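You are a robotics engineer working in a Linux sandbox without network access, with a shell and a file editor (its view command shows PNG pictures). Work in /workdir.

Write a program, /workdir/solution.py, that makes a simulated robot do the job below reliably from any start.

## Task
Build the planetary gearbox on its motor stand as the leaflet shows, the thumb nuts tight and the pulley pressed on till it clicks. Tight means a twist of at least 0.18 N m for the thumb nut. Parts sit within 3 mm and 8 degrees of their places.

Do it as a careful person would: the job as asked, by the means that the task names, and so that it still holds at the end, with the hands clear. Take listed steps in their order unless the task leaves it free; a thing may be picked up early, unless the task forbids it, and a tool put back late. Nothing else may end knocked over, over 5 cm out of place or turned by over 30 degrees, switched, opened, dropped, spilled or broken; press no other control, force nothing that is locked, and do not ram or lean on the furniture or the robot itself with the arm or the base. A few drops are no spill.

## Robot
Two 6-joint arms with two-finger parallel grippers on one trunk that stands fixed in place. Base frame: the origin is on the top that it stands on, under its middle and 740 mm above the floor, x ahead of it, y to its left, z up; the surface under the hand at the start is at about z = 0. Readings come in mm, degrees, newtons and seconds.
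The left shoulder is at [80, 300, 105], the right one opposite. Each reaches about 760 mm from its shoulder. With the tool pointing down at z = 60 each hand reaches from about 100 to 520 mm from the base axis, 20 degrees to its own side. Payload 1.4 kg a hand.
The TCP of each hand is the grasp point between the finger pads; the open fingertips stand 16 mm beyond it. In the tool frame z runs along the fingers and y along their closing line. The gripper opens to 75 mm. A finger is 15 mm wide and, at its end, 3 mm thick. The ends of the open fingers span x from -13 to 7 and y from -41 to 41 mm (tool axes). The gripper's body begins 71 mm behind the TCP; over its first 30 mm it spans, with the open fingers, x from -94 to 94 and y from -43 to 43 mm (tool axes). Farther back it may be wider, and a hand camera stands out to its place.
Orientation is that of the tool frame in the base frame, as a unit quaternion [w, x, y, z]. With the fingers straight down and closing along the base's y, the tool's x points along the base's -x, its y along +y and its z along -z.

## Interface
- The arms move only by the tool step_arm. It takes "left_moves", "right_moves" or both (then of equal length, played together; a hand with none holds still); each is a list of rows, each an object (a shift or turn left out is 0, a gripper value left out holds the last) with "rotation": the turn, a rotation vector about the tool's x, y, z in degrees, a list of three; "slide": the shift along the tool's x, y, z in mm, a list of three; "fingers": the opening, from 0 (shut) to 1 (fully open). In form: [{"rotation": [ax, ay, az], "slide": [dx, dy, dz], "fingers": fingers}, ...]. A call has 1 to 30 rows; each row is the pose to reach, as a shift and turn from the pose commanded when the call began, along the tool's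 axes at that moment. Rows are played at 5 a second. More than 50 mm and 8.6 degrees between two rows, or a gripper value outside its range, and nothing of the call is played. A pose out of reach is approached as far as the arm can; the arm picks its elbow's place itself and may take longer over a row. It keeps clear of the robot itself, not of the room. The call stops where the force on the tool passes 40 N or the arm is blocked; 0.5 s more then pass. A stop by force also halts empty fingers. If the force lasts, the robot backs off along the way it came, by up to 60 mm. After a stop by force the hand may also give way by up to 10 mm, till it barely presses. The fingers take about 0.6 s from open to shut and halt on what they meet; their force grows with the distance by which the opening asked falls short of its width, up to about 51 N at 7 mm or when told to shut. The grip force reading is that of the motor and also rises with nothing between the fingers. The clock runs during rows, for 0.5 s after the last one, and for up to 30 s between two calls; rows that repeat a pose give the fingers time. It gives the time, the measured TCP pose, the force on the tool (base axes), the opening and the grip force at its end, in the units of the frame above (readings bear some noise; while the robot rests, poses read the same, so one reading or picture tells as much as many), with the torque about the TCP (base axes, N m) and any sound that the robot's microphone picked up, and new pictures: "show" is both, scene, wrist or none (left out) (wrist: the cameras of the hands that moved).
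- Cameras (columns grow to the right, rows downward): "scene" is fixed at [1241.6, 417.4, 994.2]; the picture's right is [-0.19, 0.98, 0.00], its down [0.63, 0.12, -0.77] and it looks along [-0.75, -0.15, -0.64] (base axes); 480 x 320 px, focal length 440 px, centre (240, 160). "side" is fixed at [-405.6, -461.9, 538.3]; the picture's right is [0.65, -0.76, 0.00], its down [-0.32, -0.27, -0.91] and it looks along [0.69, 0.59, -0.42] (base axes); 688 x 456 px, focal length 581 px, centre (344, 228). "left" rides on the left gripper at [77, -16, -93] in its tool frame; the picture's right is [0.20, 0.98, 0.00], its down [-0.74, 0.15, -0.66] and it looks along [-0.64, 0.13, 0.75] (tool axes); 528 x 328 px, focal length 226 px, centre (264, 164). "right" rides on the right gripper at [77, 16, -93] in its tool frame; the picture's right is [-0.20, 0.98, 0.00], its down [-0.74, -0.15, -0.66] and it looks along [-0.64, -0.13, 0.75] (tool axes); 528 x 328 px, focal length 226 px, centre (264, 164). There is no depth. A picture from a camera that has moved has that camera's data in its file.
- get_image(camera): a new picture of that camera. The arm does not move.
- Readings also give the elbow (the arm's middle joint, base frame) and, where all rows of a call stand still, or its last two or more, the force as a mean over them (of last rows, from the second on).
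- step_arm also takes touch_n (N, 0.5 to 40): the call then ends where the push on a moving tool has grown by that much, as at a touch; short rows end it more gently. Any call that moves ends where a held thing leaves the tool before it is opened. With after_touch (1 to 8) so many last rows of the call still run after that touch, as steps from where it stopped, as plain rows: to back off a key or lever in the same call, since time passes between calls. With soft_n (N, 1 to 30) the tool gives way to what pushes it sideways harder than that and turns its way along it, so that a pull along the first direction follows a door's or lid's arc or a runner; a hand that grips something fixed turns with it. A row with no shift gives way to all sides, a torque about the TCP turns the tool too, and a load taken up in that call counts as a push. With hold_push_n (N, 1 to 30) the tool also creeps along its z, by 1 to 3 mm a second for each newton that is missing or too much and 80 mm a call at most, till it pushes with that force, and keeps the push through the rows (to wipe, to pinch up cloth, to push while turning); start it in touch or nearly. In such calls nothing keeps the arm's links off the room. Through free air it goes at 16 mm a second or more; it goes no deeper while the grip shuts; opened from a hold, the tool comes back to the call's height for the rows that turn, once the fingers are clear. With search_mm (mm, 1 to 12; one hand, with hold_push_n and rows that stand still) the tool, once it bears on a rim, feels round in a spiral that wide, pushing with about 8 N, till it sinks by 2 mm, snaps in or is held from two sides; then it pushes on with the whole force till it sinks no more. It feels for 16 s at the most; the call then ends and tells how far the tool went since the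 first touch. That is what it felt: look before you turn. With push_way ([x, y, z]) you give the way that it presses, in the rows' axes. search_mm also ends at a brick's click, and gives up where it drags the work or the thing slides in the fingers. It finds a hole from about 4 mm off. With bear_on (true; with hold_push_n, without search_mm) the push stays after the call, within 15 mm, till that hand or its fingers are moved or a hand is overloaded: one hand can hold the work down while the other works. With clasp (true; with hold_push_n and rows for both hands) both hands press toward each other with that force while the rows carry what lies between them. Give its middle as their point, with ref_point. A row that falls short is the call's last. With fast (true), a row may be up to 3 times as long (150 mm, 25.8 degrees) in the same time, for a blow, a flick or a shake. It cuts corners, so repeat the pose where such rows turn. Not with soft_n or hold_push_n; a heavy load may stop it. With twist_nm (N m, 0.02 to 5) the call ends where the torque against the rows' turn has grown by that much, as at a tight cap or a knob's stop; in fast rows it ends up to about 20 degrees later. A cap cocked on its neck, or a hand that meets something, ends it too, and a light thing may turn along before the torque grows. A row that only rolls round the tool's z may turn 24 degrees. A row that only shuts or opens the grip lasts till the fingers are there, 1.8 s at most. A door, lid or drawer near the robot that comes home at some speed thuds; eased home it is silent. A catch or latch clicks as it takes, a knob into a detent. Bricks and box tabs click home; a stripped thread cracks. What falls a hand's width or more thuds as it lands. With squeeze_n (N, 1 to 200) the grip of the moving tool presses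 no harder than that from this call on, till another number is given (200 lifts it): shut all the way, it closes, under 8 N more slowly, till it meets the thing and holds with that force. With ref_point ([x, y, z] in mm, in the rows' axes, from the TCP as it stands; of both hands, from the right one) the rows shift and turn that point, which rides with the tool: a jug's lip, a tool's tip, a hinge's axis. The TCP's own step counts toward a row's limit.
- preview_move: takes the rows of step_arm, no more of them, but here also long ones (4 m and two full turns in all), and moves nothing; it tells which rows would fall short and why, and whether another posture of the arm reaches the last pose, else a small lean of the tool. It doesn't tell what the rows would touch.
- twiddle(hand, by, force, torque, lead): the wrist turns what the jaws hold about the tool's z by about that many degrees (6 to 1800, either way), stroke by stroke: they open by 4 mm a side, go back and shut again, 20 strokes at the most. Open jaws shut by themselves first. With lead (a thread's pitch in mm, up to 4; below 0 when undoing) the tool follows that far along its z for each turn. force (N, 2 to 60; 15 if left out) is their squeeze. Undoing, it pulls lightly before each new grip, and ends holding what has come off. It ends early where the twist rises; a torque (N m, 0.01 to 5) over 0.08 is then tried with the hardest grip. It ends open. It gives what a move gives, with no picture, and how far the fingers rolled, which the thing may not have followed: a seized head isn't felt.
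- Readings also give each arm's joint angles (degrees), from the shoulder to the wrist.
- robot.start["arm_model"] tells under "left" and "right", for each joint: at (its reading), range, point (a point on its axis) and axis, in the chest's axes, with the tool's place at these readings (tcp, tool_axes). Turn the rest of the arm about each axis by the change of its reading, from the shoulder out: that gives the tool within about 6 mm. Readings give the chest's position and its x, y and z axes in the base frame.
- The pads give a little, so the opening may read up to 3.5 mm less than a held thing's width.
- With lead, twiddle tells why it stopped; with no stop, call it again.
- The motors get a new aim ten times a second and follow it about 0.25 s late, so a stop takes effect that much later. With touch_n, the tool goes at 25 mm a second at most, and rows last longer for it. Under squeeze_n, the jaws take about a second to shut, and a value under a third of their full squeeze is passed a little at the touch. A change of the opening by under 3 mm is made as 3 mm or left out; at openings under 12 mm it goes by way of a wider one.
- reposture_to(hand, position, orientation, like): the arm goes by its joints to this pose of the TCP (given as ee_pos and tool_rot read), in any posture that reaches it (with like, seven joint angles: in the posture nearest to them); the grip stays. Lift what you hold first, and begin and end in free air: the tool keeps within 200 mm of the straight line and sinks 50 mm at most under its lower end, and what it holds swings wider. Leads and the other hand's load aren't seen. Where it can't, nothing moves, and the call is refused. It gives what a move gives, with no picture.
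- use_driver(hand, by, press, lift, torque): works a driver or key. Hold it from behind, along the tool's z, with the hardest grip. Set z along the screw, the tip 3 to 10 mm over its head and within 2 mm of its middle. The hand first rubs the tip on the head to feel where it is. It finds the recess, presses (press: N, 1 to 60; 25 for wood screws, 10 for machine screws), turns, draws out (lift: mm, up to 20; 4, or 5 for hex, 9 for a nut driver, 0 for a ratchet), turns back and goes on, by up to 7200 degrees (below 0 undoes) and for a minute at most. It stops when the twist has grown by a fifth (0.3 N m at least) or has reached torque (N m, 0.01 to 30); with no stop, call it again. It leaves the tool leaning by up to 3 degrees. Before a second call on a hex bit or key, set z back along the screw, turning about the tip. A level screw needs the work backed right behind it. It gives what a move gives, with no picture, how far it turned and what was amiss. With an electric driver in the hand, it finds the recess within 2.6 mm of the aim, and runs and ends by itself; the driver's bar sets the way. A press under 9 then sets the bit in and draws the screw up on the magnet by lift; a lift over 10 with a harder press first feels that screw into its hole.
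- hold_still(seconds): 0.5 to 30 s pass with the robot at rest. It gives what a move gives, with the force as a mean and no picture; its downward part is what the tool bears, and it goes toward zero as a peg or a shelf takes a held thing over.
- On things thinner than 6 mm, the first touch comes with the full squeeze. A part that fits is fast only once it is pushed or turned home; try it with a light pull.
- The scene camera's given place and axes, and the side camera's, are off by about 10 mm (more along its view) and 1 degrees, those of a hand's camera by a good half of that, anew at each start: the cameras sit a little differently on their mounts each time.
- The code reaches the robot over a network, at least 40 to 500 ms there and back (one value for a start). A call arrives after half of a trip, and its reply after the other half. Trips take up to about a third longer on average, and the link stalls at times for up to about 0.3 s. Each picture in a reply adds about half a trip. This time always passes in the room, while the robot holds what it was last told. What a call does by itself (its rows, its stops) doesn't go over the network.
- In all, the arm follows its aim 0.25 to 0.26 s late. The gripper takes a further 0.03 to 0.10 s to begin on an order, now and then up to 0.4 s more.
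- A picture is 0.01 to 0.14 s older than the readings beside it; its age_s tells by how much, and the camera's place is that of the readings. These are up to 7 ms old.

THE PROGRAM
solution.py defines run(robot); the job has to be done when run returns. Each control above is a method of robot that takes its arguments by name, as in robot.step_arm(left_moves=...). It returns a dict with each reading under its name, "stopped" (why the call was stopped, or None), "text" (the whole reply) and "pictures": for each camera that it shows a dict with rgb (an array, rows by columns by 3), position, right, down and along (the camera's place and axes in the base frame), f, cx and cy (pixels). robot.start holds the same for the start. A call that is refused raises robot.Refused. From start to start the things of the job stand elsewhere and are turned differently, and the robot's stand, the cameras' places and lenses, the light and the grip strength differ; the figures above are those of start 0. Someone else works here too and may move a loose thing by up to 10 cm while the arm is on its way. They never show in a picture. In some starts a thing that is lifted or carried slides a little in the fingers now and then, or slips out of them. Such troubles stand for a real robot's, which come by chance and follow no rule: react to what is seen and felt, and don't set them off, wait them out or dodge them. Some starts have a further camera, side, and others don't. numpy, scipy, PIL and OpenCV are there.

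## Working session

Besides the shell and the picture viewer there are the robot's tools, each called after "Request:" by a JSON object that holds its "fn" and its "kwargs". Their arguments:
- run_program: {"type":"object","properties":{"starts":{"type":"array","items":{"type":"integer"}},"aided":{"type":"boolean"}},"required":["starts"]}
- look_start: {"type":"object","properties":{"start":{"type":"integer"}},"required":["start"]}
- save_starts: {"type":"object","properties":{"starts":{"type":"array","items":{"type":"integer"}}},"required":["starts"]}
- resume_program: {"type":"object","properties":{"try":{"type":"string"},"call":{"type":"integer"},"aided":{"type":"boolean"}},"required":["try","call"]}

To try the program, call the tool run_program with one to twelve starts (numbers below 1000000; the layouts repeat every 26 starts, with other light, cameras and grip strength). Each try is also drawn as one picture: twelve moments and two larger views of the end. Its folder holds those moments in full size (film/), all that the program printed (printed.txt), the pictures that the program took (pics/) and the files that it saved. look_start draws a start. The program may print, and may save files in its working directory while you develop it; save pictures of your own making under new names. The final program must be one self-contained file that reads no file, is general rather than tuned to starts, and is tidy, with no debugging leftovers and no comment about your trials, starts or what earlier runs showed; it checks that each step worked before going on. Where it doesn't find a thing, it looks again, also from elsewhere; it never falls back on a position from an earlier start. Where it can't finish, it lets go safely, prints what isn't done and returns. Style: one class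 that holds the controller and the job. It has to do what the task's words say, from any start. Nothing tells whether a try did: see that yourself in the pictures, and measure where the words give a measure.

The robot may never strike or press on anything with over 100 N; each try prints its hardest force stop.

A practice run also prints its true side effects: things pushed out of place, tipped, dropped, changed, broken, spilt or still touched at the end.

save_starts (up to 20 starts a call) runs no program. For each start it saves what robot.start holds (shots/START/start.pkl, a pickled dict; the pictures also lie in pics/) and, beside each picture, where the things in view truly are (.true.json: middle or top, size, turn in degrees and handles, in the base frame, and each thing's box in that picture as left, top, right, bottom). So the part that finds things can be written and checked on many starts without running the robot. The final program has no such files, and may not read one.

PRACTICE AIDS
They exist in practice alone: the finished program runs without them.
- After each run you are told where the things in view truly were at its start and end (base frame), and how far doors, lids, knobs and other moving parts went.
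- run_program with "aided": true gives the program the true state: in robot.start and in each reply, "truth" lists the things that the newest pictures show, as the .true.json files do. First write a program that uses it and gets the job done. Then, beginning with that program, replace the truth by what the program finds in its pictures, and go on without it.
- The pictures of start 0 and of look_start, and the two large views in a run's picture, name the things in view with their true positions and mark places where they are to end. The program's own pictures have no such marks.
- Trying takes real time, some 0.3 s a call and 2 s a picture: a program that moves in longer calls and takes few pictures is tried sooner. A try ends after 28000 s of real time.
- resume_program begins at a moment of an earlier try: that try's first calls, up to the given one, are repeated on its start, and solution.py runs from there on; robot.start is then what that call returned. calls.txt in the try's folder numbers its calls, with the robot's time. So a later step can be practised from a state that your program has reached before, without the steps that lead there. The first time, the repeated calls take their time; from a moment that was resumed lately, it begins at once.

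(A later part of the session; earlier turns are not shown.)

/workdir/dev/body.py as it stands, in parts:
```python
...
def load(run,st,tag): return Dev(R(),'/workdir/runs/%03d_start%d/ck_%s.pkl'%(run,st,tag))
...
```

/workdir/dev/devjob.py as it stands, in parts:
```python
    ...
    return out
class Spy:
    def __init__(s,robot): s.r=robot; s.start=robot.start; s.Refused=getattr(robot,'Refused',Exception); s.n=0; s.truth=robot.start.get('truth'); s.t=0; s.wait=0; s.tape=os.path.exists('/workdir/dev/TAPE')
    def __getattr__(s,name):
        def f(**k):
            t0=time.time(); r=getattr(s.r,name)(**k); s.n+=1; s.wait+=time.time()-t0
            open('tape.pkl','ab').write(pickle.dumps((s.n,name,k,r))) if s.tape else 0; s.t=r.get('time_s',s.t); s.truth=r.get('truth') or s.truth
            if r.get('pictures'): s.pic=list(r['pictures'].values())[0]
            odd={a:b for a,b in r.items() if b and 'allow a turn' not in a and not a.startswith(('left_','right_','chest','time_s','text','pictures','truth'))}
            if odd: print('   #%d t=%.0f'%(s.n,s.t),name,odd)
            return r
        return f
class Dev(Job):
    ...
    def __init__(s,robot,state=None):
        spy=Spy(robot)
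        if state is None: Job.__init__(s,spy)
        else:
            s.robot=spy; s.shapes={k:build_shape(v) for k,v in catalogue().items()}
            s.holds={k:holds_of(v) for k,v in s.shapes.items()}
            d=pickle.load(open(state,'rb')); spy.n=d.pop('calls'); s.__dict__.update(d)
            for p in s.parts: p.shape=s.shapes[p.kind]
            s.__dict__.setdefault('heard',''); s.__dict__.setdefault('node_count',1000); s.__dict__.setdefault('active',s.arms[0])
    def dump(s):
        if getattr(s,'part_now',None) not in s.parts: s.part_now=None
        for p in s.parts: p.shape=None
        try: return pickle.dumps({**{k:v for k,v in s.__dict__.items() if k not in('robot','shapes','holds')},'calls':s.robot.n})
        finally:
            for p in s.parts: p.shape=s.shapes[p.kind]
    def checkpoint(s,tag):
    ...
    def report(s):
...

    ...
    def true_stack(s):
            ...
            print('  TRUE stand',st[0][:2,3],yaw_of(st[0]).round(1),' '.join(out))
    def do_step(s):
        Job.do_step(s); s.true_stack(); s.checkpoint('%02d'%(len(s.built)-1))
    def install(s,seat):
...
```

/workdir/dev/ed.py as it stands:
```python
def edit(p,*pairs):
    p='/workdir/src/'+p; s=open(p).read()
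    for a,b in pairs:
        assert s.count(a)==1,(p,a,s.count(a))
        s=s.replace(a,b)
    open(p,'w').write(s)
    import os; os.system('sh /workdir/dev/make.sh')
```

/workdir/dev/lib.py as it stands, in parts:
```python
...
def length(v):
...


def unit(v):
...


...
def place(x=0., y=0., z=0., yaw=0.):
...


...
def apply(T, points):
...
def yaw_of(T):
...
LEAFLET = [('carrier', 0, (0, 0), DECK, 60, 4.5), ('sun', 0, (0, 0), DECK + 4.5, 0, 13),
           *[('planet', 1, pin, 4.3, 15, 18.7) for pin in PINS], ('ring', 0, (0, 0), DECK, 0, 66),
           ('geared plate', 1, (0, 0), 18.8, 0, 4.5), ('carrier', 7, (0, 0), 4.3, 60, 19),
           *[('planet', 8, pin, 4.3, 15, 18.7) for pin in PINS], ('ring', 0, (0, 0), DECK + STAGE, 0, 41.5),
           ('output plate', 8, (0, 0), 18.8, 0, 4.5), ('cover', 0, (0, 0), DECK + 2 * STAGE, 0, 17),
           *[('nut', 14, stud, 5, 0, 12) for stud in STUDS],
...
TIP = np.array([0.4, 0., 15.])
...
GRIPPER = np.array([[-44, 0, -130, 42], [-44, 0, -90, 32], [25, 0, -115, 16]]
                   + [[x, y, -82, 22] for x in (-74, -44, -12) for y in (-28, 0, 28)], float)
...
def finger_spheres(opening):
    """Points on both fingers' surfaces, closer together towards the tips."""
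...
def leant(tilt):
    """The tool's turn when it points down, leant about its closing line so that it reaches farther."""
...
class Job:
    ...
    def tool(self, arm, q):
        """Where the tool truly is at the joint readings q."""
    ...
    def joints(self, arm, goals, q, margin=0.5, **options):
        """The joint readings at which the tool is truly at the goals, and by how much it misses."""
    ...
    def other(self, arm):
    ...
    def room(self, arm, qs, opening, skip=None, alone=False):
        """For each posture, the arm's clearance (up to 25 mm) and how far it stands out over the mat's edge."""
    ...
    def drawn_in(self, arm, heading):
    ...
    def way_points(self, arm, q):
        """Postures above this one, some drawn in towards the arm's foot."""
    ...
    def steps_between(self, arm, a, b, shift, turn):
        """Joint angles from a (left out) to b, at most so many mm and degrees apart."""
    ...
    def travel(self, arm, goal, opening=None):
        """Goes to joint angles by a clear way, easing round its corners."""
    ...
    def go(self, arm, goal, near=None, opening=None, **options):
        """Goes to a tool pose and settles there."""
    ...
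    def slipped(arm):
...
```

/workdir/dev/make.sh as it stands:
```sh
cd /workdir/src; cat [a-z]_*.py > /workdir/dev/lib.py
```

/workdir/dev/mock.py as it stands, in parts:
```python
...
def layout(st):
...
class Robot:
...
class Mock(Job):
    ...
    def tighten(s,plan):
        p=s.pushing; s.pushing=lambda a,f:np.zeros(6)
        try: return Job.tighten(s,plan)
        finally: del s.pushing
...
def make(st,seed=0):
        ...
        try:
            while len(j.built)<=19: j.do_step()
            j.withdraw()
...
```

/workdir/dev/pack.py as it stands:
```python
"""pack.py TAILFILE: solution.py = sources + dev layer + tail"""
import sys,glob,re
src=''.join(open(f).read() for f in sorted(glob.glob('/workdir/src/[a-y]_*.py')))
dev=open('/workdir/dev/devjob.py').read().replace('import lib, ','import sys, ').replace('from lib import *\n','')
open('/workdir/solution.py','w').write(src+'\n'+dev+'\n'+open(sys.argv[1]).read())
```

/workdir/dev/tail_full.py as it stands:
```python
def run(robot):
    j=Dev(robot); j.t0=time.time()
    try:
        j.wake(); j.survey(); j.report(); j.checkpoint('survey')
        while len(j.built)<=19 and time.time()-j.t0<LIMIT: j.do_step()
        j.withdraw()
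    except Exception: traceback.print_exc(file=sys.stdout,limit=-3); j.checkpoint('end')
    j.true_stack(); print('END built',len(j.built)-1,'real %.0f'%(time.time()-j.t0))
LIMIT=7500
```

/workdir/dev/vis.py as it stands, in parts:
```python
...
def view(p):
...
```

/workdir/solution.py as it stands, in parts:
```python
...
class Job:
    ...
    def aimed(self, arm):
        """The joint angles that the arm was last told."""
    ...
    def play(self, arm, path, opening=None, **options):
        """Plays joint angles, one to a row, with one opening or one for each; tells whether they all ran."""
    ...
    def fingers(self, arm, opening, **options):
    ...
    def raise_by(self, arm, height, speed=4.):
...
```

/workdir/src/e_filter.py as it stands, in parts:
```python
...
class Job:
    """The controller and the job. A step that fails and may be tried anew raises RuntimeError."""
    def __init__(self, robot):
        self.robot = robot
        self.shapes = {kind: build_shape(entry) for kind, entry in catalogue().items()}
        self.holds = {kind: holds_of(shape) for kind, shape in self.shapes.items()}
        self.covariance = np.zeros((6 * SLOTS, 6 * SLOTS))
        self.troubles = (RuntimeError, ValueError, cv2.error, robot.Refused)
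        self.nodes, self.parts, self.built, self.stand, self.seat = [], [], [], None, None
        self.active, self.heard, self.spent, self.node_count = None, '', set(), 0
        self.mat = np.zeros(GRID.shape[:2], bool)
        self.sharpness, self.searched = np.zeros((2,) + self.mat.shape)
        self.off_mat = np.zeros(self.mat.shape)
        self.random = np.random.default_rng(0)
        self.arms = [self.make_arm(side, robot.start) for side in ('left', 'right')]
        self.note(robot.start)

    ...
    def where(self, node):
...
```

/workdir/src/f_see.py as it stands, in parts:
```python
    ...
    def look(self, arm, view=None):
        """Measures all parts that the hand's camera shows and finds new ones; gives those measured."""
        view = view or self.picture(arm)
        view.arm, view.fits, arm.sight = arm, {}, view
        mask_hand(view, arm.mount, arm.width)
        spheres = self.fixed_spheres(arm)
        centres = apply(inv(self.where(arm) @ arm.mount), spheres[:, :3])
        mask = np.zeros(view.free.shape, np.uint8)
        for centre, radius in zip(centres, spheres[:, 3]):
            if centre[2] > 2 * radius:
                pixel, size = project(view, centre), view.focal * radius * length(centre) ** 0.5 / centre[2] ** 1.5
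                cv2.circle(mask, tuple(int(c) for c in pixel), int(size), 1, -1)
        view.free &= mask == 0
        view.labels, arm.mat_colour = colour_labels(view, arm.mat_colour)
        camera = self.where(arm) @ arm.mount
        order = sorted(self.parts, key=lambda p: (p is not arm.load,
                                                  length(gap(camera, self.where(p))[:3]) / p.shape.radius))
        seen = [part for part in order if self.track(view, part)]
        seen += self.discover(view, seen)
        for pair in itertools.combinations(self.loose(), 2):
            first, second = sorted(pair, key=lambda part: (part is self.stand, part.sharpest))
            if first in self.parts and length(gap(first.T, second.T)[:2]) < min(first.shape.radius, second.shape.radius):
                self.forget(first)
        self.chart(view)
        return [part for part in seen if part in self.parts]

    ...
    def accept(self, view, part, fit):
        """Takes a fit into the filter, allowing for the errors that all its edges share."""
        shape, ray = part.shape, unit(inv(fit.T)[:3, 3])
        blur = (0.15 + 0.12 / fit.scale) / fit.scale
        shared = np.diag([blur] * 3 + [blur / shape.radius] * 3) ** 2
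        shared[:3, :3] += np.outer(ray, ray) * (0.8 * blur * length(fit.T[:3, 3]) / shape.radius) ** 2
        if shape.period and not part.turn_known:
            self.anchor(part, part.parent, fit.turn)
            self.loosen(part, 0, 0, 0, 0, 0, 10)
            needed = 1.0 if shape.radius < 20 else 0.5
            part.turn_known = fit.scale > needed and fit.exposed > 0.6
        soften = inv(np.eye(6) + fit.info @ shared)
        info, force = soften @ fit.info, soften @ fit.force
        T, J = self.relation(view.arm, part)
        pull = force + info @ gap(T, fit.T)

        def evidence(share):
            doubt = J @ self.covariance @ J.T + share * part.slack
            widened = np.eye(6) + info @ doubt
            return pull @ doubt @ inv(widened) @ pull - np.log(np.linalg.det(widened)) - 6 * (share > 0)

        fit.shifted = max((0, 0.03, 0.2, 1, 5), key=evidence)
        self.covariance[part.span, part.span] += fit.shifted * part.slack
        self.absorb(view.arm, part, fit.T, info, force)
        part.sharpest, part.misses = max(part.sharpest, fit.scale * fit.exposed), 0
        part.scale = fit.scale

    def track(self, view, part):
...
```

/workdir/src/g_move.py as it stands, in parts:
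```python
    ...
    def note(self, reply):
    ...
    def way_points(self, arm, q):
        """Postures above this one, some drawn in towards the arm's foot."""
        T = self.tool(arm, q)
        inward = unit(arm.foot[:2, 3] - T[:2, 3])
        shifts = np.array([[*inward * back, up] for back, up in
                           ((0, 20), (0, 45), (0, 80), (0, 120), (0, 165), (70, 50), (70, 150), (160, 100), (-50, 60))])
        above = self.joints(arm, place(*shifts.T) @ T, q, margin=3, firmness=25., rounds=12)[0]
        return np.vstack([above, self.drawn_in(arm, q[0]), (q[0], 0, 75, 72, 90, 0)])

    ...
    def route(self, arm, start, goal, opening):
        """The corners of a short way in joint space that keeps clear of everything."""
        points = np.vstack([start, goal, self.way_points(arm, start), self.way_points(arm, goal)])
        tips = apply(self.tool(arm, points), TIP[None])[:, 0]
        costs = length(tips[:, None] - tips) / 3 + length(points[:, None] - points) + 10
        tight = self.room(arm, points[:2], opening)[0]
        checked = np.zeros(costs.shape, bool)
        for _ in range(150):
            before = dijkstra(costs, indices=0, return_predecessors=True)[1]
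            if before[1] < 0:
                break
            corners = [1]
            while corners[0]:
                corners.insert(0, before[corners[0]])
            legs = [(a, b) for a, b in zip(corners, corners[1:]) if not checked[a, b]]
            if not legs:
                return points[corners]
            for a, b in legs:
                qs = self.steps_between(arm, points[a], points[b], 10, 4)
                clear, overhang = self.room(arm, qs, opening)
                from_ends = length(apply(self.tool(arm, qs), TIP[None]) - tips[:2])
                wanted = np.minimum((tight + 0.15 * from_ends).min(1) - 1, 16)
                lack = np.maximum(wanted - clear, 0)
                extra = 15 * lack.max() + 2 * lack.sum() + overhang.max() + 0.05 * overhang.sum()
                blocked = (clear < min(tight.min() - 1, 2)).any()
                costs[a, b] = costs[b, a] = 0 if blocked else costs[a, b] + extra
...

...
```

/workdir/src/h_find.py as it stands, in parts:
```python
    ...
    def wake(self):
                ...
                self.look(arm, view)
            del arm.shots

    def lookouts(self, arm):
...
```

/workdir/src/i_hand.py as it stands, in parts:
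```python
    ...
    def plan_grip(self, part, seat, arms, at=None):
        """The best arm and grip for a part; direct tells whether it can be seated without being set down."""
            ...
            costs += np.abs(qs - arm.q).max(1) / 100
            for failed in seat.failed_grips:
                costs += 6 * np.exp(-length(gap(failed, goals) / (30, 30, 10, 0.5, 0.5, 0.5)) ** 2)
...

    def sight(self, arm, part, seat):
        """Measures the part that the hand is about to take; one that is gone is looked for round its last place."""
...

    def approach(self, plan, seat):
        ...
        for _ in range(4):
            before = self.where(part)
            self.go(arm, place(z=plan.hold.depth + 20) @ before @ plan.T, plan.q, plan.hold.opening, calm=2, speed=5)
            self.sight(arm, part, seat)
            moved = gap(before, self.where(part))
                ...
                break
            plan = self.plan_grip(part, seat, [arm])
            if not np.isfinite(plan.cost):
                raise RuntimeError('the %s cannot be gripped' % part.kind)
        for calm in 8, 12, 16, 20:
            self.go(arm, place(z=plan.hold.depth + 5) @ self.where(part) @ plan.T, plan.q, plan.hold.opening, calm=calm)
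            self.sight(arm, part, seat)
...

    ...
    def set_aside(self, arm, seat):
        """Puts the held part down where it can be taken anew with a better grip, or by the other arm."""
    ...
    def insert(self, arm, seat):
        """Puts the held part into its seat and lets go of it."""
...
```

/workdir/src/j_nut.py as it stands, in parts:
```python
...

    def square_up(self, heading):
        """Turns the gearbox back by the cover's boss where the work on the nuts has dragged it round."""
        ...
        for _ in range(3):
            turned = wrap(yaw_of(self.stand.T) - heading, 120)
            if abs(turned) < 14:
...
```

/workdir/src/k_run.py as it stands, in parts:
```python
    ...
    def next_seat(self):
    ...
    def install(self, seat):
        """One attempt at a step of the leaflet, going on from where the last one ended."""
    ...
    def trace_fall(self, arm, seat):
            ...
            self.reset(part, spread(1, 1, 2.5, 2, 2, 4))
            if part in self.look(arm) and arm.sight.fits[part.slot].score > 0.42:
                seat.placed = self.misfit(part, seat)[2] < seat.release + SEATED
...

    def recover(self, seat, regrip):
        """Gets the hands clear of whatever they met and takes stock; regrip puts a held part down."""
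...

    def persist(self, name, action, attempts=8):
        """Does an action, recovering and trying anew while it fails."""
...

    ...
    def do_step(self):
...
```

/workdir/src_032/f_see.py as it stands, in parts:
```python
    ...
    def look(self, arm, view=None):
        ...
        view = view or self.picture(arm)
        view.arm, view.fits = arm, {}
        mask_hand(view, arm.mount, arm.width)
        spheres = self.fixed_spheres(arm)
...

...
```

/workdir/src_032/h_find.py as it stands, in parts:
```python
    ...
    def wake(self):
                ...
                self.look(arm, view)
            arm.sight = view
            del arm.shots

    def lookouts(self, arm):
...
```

```bash
cd /workdir && cat > /tmp/e4.py <<'EOF'
import sys; sys.path.insert(0,'/workdir/dev')
from ed import edit
edit('f_see.py',("        view.arm, view.fits, arm.sight = arm, {}, view\n","        view.arm, view.fits = arm, {}\n"),
("        part.scale = fit.scale\n","        part.score = fit.score\n"))
edit('h_find.py',("            del arm.shots\n","            arm.sight = view\n            del arm.shots\n"))
edit('i_hand.py',("def sight(","def confirm("),
("""calm=2, speed=5)
            self.sight(""","""calm=2, speed=5)
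            self.confirm("""),
("self.sight(arm, part, seat)","self.confirm(arm, part, seat)"),
("""            before = self.where(part)
            self.go(""","""            if not np.isfinite(plan.cost):
                raise RuntimeError('the %s is out of reach' % part.kind)
            before = self.where(part)
            self.go("""),
("""            plan = self.plan_grip(part, seat, [arm])
            if not np.isfinite(plan.cost):
                raise RuntimeError('the %s cannot be gripped' % part.kind)
""","""            plan = self.plan_grip(part, seat, [arm])
        else:
            raise RuntimeError('the %s does not keep its place' % part.kind)
"""),
("""            if not np.isfinite(plan.cost):
                raise RuntimeError('the %s is out of reach' % seat.kind)
            seat.failed""","""            seat.failed"""))
s=open('/workdir/src/k_run.py').read()
edit('k_run.py',("arm.sight.fits[part.slot].score","part.score"),
(s[s.index("    def persist("):],'''    def attempt(self, name, action):
        try:
            action()
            return True
        except self.troubles as trouble:
            print('%s: %s.' % (name, trouble))
            return False

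    def persist(self, name, action, attempts):
        """Does an action, recovering and trying anew while it fails; tells whether it was done."""
        for count in range(attempts):
            if self.attempt(name, action):
                return True
            self.attempt(name, lambda: self.recover(self.seat, regrip=count % 2 == 1))
        return False

    def next_step(self):
        """Does the leaflet's next step; tells whether it worked."""
        self.seat = self.next_seat()
        if self.seat.kind == 'sun':
            self.heading = yaw_of(self.stand.T)
        if self.seat.kind == 'bearing':
            self.persist('Squaring the stand', self.square_up, 2)
        return self.persist('Step %d (%s)' % (len(self.built), self.seat.kind), lambda: self.install(self.seat), 8)

    def withdraw(self):
        """Leaves both hands empty and drawn in."""
        for arm in self.arms:
            if arm.load:
                self.set_aside(arm, self.seat)
        for arm in self.arms:
            self.travel(arm, self.drawn_in(arm, arm.q[0]))

    def run(self):
        going = self.attempt('Setting out', self.wake) and self.persist('Finding the parts', self.survey, 3)
        while going and len(self.built) <= len(LEAFLET):
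            going = self.next_step()
        if not self.persist('Drawing back', self.withdraw, 3):
            print('Not done: the hands are not drawn back.')
        missing = [step[0] for step in LEAFLET[max(len(self.built) - 1, 0):]]
        print('Not done: %s.' % ', '.join(missing) if missing else 'The gearbox is built.')
'''))
edit('j_nut.py',("def square_up(self, heading):","def square_up(self):"),("yaw_of(self.stand.T) - heading","yaw_of(self.stand.T) - self.heading"))
edit('e_filter.py',("self.active, self.heard, self.spent, self.node_count = None, '', set(), 0","self.active, self.heard, self.spent, self.node_count, self.heading = None, '', set(), 0, 0."))
EOF
python3 /tmp/e4.py && python3 - <<'EOF'
import re
p='/workdir/dev/mock.py'; s=open(p).read()
s=s.replace("s.pushing=lambda a,f:np.zeros(6)","s.pushing=lambda a,f:(np.zeros(6),1)").replace("while len(j.built)<=19: j.do_step()","while len(j.built)<=19 and j.next_step(): pass")
open(p,'w').write(s)
p='/workdir/dev/devjob.py'; s=open(p).read()
s=s.replace("""    def do_step(s):
        Job.do_step(s); s.true_stack(); s.checkpoint('%02d'%(len(s.built)-1))""","""    def next_step(s):
        if time.time()-getattr(s,'t0',1e18)>LIMIT: print('TIME'); return False
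        ok=Job.next_step(s); s.true_stack(); s.checkpoint('%02d'%(len(s.built)-1) if ok else 'end'); return ok
    def survey(s):
        Job.survey(s); s.report(); s.checkpoint('survey')
    def attempt(s,name,action):
        def f():
            try: action()
            except (ValueError,cv2.error): traceback.print_exc(file=sys.stdout); raise
        return Job.attempt(s,name,f)""").replace(">8500:",">LIMIT+600:").replace("not in('robot','shapes','holds')","not in('robot','shapes','holds','troubles')").replace("s.__dict__.setdefault('heard','');","s.troubles=(RuntimeError,ValueError,cv2.error,spy.Refused); s.t0=time.time(); s.__dict__.setdefault('seat',getattr(s,'seat_now',None)); s.__dict__.setdefault('heard','');").replace("class Spy:","LIMIT=9000\nclass Spy:")
open(p,'w').write(s)
open('/workdir/dev/tail_full.py','w').write('''def run(robot):
    j=Dev(robot); j.t0=time.time()
    try: j.run()
    except Exception: traceback.print_exc(file=sys.stdout,limit=-3); j.checkpoint('end')
    j.true_stack(); print('END built',len(j.built)-1,'real %.0f'%(time.time()-j.t0))
''')
EOF
cat > /tmp/far.py <<'EOF'
import sys; sys.path.insert(0,'/workdir/dev')
from mock import *
for st in range(26):
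    rb=Robot(st); feet=[np.array(rb.start['arm_model'][s]['point'][0])[:2]+rb.start['chest position'][:2] for s in('left','right')]
    d=sorted([(min(length(T[:2,3]-f) for f in feet),n) for n,T,_ in layout(st)])
    print(st,len(d),' '.join('%s%d'%(n[:4],x) for x,n in d[:2]),'...',' '.join('%s%d'%(n[:4],x) for x,n in d[-3:]))
EOF
python3 /tmp/far.py
```

```text
0 16 gear149 ring150 ... cove415 carr424 bear465
1 16 plan119 sun202 ... plan425 gear511 plan517
2 16 plan109 carr184 ... plan411 gear435 sun547
3 16 plan117 cove180 ... carr485 carr573 gear575
4 16 plan111 ring149 ... plan466 cove489 carr504
5 16 outp158 carr201 ... ring406 bear453 cove545
6 16 plan108 bear129 ... carr548 ring553 carr673
7 16 carr124 plan202 ... sun422 outp434 cove549
8 16 plan90 sun140 ... outp502 carr556 carr661
9 16 plan153 ring213 ... plan438 bear464 carr479
10 16 ring152 plan171 ... gear380 carr440 cove471
11 16 plan131 gear135 ... carr381 cove425 plan517
12 16 plan160 ring209 ... plan509 sun527 carr550
13 16 bear114 plan159 ... carr510 outp550 carr627
14 16 outp148 gear163 ... carr477 plan583 sun641
15 16 plan155 plan200 ... cove502 carr506 outp510
16 16 plan115 outp133 ... plan456 cove508 plan516
17 16 plan116 stan168 ... outp414 cove419 carr424
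18 16 ring164 gear228 ... plan511 cove517 plan560
19 16 gear163 ring204 ... carr446 cove495 carr540
20 16 outp208 ring220 ... ring405 carr440 cove515
21 16 gear179 sun184 ... plan495 bear545 cove578
22 16 carr140 plan146 ... plan457 plan474 gear485
23 16 plan143 plan206 ... gear587 carr654 carr739
24 16 plan137 carr174 ... cove491 plan559 bear612
25 16 plan143 ring157 ... plan452 carr468 cove564
```

```bash
cd /workdir && cat > /tmp/far.py <<'EOF'
import sys; sys.path.insert(0,'/workdir/dev')
from mock import *
j=make(23)
for p in j.parts: print(p.kind,p.T[:2,3].round(),yaw_of(p.T).round(),[round(length(p.T[:2,3]-a.foot[:2,3])) for a in j.arms])
arm=j.arms[0]; print(arm.low,arm.high,arm.pivots,arm.home[:3,3])
j.parts=[]
for z in 6,12,18:
  for roll in 0,30,60,90,120,180:
    best=(0,0)
    for tilt in range(30,90,4):
        R=np.arange(600,800,5.)
        goals=place(arm.foot[0,3]+R,arm.foot[1,3],z)@leant(tilt)@place(yaw=roll)@place(*-TIP)
        q0=np.array([0,70,20,40,90,roll*np.sign(arm.axes[5,2])*-1.]); q,miss=j.joints(arm,goals,q0,margin=2,rounds=60)
        hand=np.vstack([GRIPPER,[*arm.mount[:3,3],21],finger_spheres(0)]); low=(apply(goals[0],hand[:,:3])[:,2]-hand[:,3]).min()
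        if (miss<1).any() and low>2 and R[miss<1].max()>best[0]: best=(R[miss<1].max(),tilt,low.round(),q[miss<1][-1].round())
    print(z,roll,best)
EOF
python3 /tmp/far.py; ls shots/23/pics
```

```text
stand [371.  25.] 152.0 [415, 450]
carrier [670.  62.] -79.0 [654, 709]
sun [ -32. -100.] -176.0 [411, 220]
planet [ 314. -119.] -151.0 [490, 312]
planet [ 297. -182.] -156.0 [537, 265]
planet [211. 103.] 104.0 [248, 430]
ring [522. -73.] 0.0 [593, 514]
geared plate [646. 272.] 169.0 [587, 819]
carrier [757. -53.] 96.0 [781, 739]
planet [149. 187.] 82.0 [144, 495]
planet [184.  17.] -170.0 [309, 340]
planet [251. 221.] -6.0 [207, 555]
ring [534.  67.] 0.0 [529, 600]
output plate [391. 191.] 151.0 [348, 592]
cover [186. -83.] 2.0 [403, 250]
bearing [-97.  -8.] -51.0 [346, 331]
nut [ 400. -140.] 0.0 [556, 376]
nut [  40. -170.] 0.0 [471, 131]
nut [490. 190.] 0.0 [444, 652]
pulley [  0. 150.] 0.0 [162, 454]
[-148.  -88.   10.  -88.    2. -118.] [173. 118. 175.  88. 178. 118.] [[ 60.  300.1  64.1]
 [ 80.  299.9 105. ]
 [192.4 299.  343.9]
 [444.2 296.8 358.7]
 [482.9 296.5 284.3]
 [443.1 296.5 249.4]] [397.8 295.  118.9]
6 0 (np.float64(675.0), 46, np.float64(3.0), array([-0., 73., 24., 37., 90., -0.]))
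6 30 (np.float64(680.0), 46, np.float64(3.0), array([  2.,  74.,  23.,  37.,  92., -28.]))
6 60 (np.float64(725.0), 54, np.float64(3.0), array([  4.,  82.,  14.,  30.,  93., -58.]))
6 90 (np.float64(760.0), 62, np.float64(4.0), array([  4.,  88.,  14.,  17.,  94., -88.]))
6 120 (np.float64(625.0), 30, np.float64(4.0), array([   4.,   53.,   61.,   36.,   92., -116.]))
6 180 (0, 0)
12 0 (np.float64(675.0), 46, np.float64(9.0), array([-0., 74., 20., 40., 90., -0.]))
12 30 (np.float64(695.0), 50, np.float64(4.0), array([  2.,  74.,  23.,  33.,  92., -29.]))
12 60 (np.float64(735.0), 58, np.float64(5.0), array([  4.,  80.,  21.,  21.,  93., -58.]))
12 90 (np.float64(765.0), 66, np.float64(4.0), array([  4.,  83.,  25.,   6.,  94., -88.]))
12 120 (np.float64(625.0), 30, np.float64(10.0), array([   4.,   53.,   60.,   37.,   92., -116.]))
12 180 (0, 0)
18 0 (np.float64(690.0), 50, np.float64(7.0), array([-0., 74., 21., 35., 90., -0.]))
18 30 (np.float64(695.0), 50, np.float64(10.0), array([  2.,  76.,  19.,  35.,  92., -29.]))
18 60 (np.float64(745.0), 62, np.float64(3.0), array([  4.,  79.,  25.,  15.,  93., -58.]))
18 90 (np.float64(775.0), 70, np.float64(3.0), array([  4.,  90.,  14.,   6.,  94., -89.]))
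18 120 (np.float64(625.0), 30, np.float64(16.0), array([   4.,   53.,   59.,   38.,   92., -116.]))
18 180 (0, 0)
000_left.json
000_left.png
000_left.true.json
000_right.json
000_right.png
000_right.true.json
000_scene.json
000_scene.png
000_scene.true.json
000_side.json
000_side.png
000_side.true.json
```

View /workdir/shots/23/pics/000_scene.png

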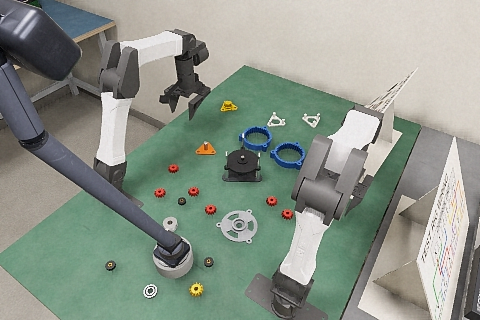

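```bash
cd /workdir && (OMP_NUM_THREADS=1 timeout 560 python3 dev/mock.py 8 2 4 13 17 1 7 > /tmp/m1.txt 2>&1 & OMP_NUM_THREADS=1 timeout 560 python3 dev/mock.py 3 6 16 11 24 14 22 > /tmp/m2.txt 2>&1; wait); cat /tmp/m1.txt /tmp/m2.txt | cut -c1-420
```

```text
Step 11 (planet): no clear way was found for the right arm.
== layout 8 built 19 sim 1420 calls 490 cpu 90 carr:r30 sun:l0(12) plan:l0 plan:r0 plan:r0 ring:r10 gear:l0 carr:l45*(17) carr:l0 plan:r10 plan:r-15* plan:r0 plan:r38* plan:r0 ring:r10 outp:l-15 cove:r0 nut:l0 left tilt 10 span 220 nut:r0 right tilt 10 span 220 nut:l10 left tilt 10 span 210 bear:r10 pull:l-15
== layout 2 built 19 sim 1336 calls 477 cpu 61 carr:l0 sun:r30 plan:l0 plan:l0 plan:l10 ring:l10 gear:l0 carr:l10 plan:l10 plan:r20 plan:l20 ring:l10 outp:l10 cove:r30 nut:l0 left tilt 10 span 220 nut:r20 left tilt 10 span 135 nut:r0* nut:l10 left tilt 10 span 135 bear:l10 pull:l10
== layout 4 built 19 sim 1432 calls 500 cpu 59 carr:l0 sun:r30 plan:l0 plan:l0 plan:r0* plan:l0 ring:l10 gear:l0 carr:l10 plan:r0* plan:l0 plan:r-15* plan:l0 plan:r10* plan:l0 ring:l10 outp:l0 cove:l20 nut:l0 left tilt 10 span 220 nut:l0 left tilt 10 span 220 nut:l0 left tilt 0 span 240 bear:l10 pull:r0* pull:l0
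== layout 13 built 19 sim 1318 calls 460 cpu 58 carr:l20 sun:l10 plan:l0 plan:l0 plan:l0 ring:l10 gear:l0 carr:l45*(15) carr:l0 plan:l0 plan:l0 plan:r-15 ring:l10 outp:l30 cove:l-15 nut:l0 left tilt 10 span 220 nut:l10 left tilt 10 span 205 nut:l0 left tilt 10 span 220 bear:r-15* bear:l10 pull:l0
== layout 17 built 19 sim 1305 calls 463 cpu 57 carr:l0 sun:l10 plan:l0 plan:l0 plan:l0 ring:l10 gear:l0 carr:l0 plan:l0 plan:l0 plan:r0* plan:l0 ring:l10 outp:l0 cove:l10 nut:l10 left tilt 10 span 115 nut:l0 left tilt 10 span 225 nut:l0 left tilt 0 span 240 bear:l10 pull:l10
== layout 1 built 19 sim 1330 calls 462 cpu 62 carr:l0 sun:l10 plan:l0 plan:l0 plan:l0 ring:l10 gear:l-15 carr:l0 plan:l20 plan:r0* plan:l0 plan:r0* plan:l0 ring:l10 outp:l0 cove:l0 nut:l0 left tilt 10 span 215 nut:l0 left tilt 10 span 220 nut:l0 left tilt 10 span 220 bear:l10 pull:l-15
== layout 7 built 19 sim 1521 calls 548 cpu 59 carr:l0 sun:r0* sun:l10 plan:l10 plan:l0 plan:l20 ring:l10 gear:l0 carr:l-15* carr:l10 plan:l30 plan:r0* plan:l10 plan:r0* plan:l10 ring:l10 outp:l10 cove:r30* cove:l10 nut:l10 left tilt 10 span 130 nut:l-15 left tilt 20 span 115 nut:r0* nut:l10 left tilt 10 span 210 bear:l-15 pull:l-15
== layout 3 built 19 sim 1273 calls 442 cpu 47 carr:r10 sun:r10 plan:r0 plan:r0 plan:r0 ring:r10 gear:r30 carr:r30 plan:r0 plan:r0 plan:l-15* plan:r0 ring:r10 outp:r0 cove:r0 nut:r0 right tilt 10 span 220 nut:r0 right tilt 0 span 240 nut:r10 right tilt 0 span 225 bear:r20 pull:r0
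== layout 6 built 19 sim 1346 calls 469 cpu 68 carr:l30 sun:l10 plan:l0 plan:l0 plan:l0 ring:l10 gear:l0 carr:l45*(18) carr:l0 plan:l0 plan:l0 plan:l-15*(15) plan:l0 ring:l20 outp:l0 cove:l10 nut:l0 left tilt 10 span 220 nut:l0 left tilt 10 span 220 nut:l30 left tilt 10 span 220 bear:r-15* bear:l10 pull:l0
== layout 16 built 19 sim 1464 calls 526 cpu 70 carr:l0 sun:r0* sun:l10 plan:l0 plan:l10 plan:l20 ring:l20 gear:l0 carr:l10 plan:r-15* plan:l10 plan:l30 plan:r0* plan:l10 ring:l10 outp:l10 cove:r20* cove:l10 nut:l10 left tilt 10 span 195 nut:l10 left tilt 10 span 185 nut:r0* nut:l20 left tilt 20 span 110 bear:l10 pull:l10
== layout 11 built 19 sim 1276 calls 454 cpu 58 carr:l0 sun:r10 plan:l0 plan:l0 plan:l10 ring:l10 gear:l0 carr:l0 plan:r-15 plan:r20 plan:r20 ring:l10 outp:r20 cove:r20 nut:l10 left tilt 10 span 140 nut:l0 left tilt 10 span 220 nut:r10 left tilt 10 span 190 bear:l10 pull:l10
== layout 24 built 19 sim 1338 calls 485 cpu 54 carr:l0 sun:l10 plan:l10 plan:l10 plan:l10 ring:l20 gear:l0 carr:l10 plan:r0* plan:l10 plan:r20 plan:l30 ring:l20 outp:l10 cove:r30 nut:l20 left tilt 30 span 115 nut:l10 left tilt 10 span 170 nut:r20 left tilt 10 span 160 bear:l38(13) pull:r30
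== layout 14 built 19 sim 1374 calls 487 cpu 59 carr:l0 sun:l45*(15) sun:l10 plan:l0 plan:l0 plan:l0 ring:l10 gear:l0 carr:l10 plan:l0 plan:r0* plan:l0 plan:r30*(13) plan:l0 ring:l10 outp:l0 cove:l0 nut:l0 left tilt 10 span 220 nut:l0 left tilt 0 span 235 nut:r0* nut:l10 left tilt 10 span 165 bear:l10 pull:l20
== layout 22 built 19 sim 1478 calls 515 cpu 78 carr:l0 sun:l20 plan:l0 plan:l0 plan:r0* plan:l0 ring:l10 gear:l0 carr:l0 plan:r0* plan:l0 plan:r0* plan:l0 plan:r10* plan:l0 ring:l10 outp:l0 cove:l10 nut:l0 left tilt 10 span 220 nut:r0* nut:l0 left tilt 10 span 220 nut:r0* nut:l0 left tilt 10 span 225 bear:l10 pull:l20
```

```bash
cd /workdir && cat > /tmp/r.py <<'EOF'
import sys; sys.path.insert(0,'/workdir/dev')
from mock import *
def route(s,arm,start,goal,opening):
    try: return Job.route(s,arm,start,goal,opening)
    except RuntimeError:
        traceback.print_stack(limit=5)
        print(start,goal,opening,s.other(arm).q,s.tool(arm,start)[:3,3],s.tool(arm,goal)[:3,3],arm.load and arm.load.kind)
        for q in start,goal:
            W=np.vstack([q,s.way_points(arm,q)]); print(s.room(arm,W,opening)[0],[s.room(arm,s.steps_between(arm,q,w,10,4),opening)[0].min().round(1) for w in W[1:]])
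        sys.exit()
Mock.route=route
j=make(8)
while len(j.built)<=19 and j.next_step(): pass
EOF
OMP_NUM_THREADS=1 python3 /tmp/r.py
```

```text
[57.72 16.38 85.48 78.14 90.   16.72] [127.29  30.15  87.92  75.39  96.68 -25.92] 46.5 [  0. -25. 112.  82.  90.   0.] [212.15 -36.09 126.39] [-93.02 -35.5   49.78] None
[16.61 24.38 25.   25.   25.   25.   25.   25.   25.   25.   25.   25.  ] [np.float64(20.7), np.float64(21.0), np.float64(20.9), np.float64(20.6), np.float64(20.4), np.float64(18.3), np.float64(20.6), np.float64(18.8), np.float64(18.6), np.float64(17.9), np.float64(20.5)]
[  2.01  -1.21  -7.12  -9.54 -21.2  -25.23   1.42   7.71  25.    -9.96  25.   -34.39] [np.float64(-1.2), np.float64(-7.1), np.float64(-10.2), np.float64(-21.2), np.float64(-26.7), np.float64(-0.3), np.float64(-9.7), np.float64(0.2), np.float64(-10.0), np.float64(-13.7), np.float64(-34.4)]  File "/workdir/dev/lib.py", line 1526, in fetch
    plan = self.approach(plan, seat)
  File "/workdir/dev/lib.py", line 1409, in approach
    self.go(arm, place(z=plan.hold.depth + 20) @ before @ plan.T, plan.q, plan.hold.opening, calm=2, speed=5)
  File "/workdir/dev/lib.py", line 1276, in go
    self.travel(arm, q, opening)
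  File "/workdir/dev/lib.py", line 1260, in travel
    corners = self.route(arm, self.aimed(arm), goal, arm.width)
  File "/tmp/r.py", line 6, in route
    traceback.print_stack(limit=5)
```

```bash
cd /workdir && python3 - <<'EOF'
import sys; sys.path.insert(0,'/workdir/dev')
from ed import edit
edit('g_move.py',("""        inward = unit(arm.foot[:2, 3] - T[:2, 3])
        shifts = np.array([[*inward * back, up] for back, up in
                           ((0, 20), (0, 45), (0, 80), (0, 120), (0, 165), (70, 50), (70, 150), (160, 100), (-50, 60))])
        above""","""        x, y = unit(arm.foot[:2, 3] - T[:2, 3])
        shifts = [(0, 0, 20), (0, 0, 45), (0, 0, 80), (0, 0, 120), (0, 0, 165), (70, 0, 50), (70, 0, 150), (160, 0, 100),
                  (-50, 0, 60), (90, 0, 8), (20, 70, 12), (20, -70, 12)] @ np.array([[x, y, 0], [-y, x, 0], [0, 0, 1]])
        above"""),
("Postures above this one, some drawn in towards the arm's foot.","Postures above and beside this one, some drawn in towards the arm's foot."),
("for _ in range(150):","for _ in range(250):"))
EOF
OMP_NUM_THREADS=1 python3 dev/mock.py 8 | cut -c1-400 & 
cat > dev/tail_sq.py <<'EOF'
def run(robot):
    j=Dev(robot,'/workdir/runs/032_start16/ck_17.pkl'); j.note(robot.start); j.heading=yaw_of(j.stand.T)+25
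    j.true_stack(); j.seat=j.next_seat(); j.persist('Squaring',j.square_up,2); j.true_stack()
EOF
wait; grep "^== 17" runs/032_start16/printed.txt;  grep "^== " runs/032_start0/printed.txt | tail -7
```

```text
== layout 8 built 19 sim 1379 calls 476 cpu 100 carr:r30 sun:l0(12) plan:l0 plan:r0 plan:r0 ring:r10 gear:l0 carr:l45*(17) carr:l0 plan:r10 plan:r-15* plan:r0 plan:r-15 ring:l10 outp:l20 cove:r0 nut:l0 left tilt 10 span 220 nut:r0 right tilt 10 span 220 nut:l10 left tilt 10 span 210 bear:r10 pull:l-15
== 17 call 1046 t=2462 real 8075 cpu 185
== 14 call 452 t=967 real 1773 cpu 99
== 15 call 538 t=1137 real 2670 cpu 116
== 16 call 613 t=1292 real 3696 cpu 134
== 17 call 703 t=1480 real 4905 cpu 152
== fail1 call 706 t=1485 real 4909 cpu 153
== 18 call 750 t=1561 real 5265 cpu 159
== 19 call 780 t=1622 real 5519 cpu 166
```

```bash
cd /workdir && cat > dev/tail_full.py <<'EOF'
class Dropper(Dev):
    done=set()
    def drop(s,arm,when):
        k=len(s.built)
        if (k+s.phase)%3==when and k not in s.done:
            s.done.add(k); print('  DROP',arm.load.kind,when,s.where(arm.load)[:3,3]); s.fingers(arm,min(arm.width+10,75)); s.play(arm,s.aimed(arm)[None].repeat(3,0)); s.fingers(arm,0)
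            print('  landed',[(t['name'],t['centre'],t['tilt']) for t in s.robot.get_image(camera=arm.side)['truth'] if length(np.array(t['centre'][:2])-s.where(arm.load)[:2,3])<70])
            if s.slipped(arm): raise RuntimeError('test drop')
    def grasp(s,plan):
        Dev.grasp(s,plan)
        if (len(s.built)+s.phase)%3==0 and len(s.built) not in s.done: s.raise_by(plan.arm,45)
        s.drop(plan.arm,0)
    def bring(s,arm,seat): Dev.bring(s,arm,seat); s.drop(arm,1)
    def line_up(s,arm,seat): Dev.line_up(s,arm,seat); s.drop(arm,2)
class Skew(Dev):
    def square_up(s):
        if not hasattr(s,'skewed'): s.skewed=1; s.heading=yaw_of(s.stand.T)+17
        s.true_stack(); Dev.square_up(s); s.true_stack()
def run(robot):
    global LIMIT
    st=int(os.getcwd().split('start')[-1]); j=(Dropper if st>=2600 else Skew if st%2 else Dev)(robot); j.t0=time.time(); j.phase=st%3
    if st>=2600: LIMIT=4500
    try: j.run()
    except Exception: traceback.print_exc(file=sys.stdout,limit=-3); j.checkpoint('end')
    j.true_stack(); print('END built',len(j.built)-1,'real %.0f'%(time.time()-j.t0))
EOF
python3 dev/pack.py dev/tail_full.py && python3 -c "import ast;ast.parse(open('solution.py').read())" && sed -i 's/^LIMIT=9000/LIMIT=8200/' solution.py && cp -r src src_036
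```

```text
(no output)
```

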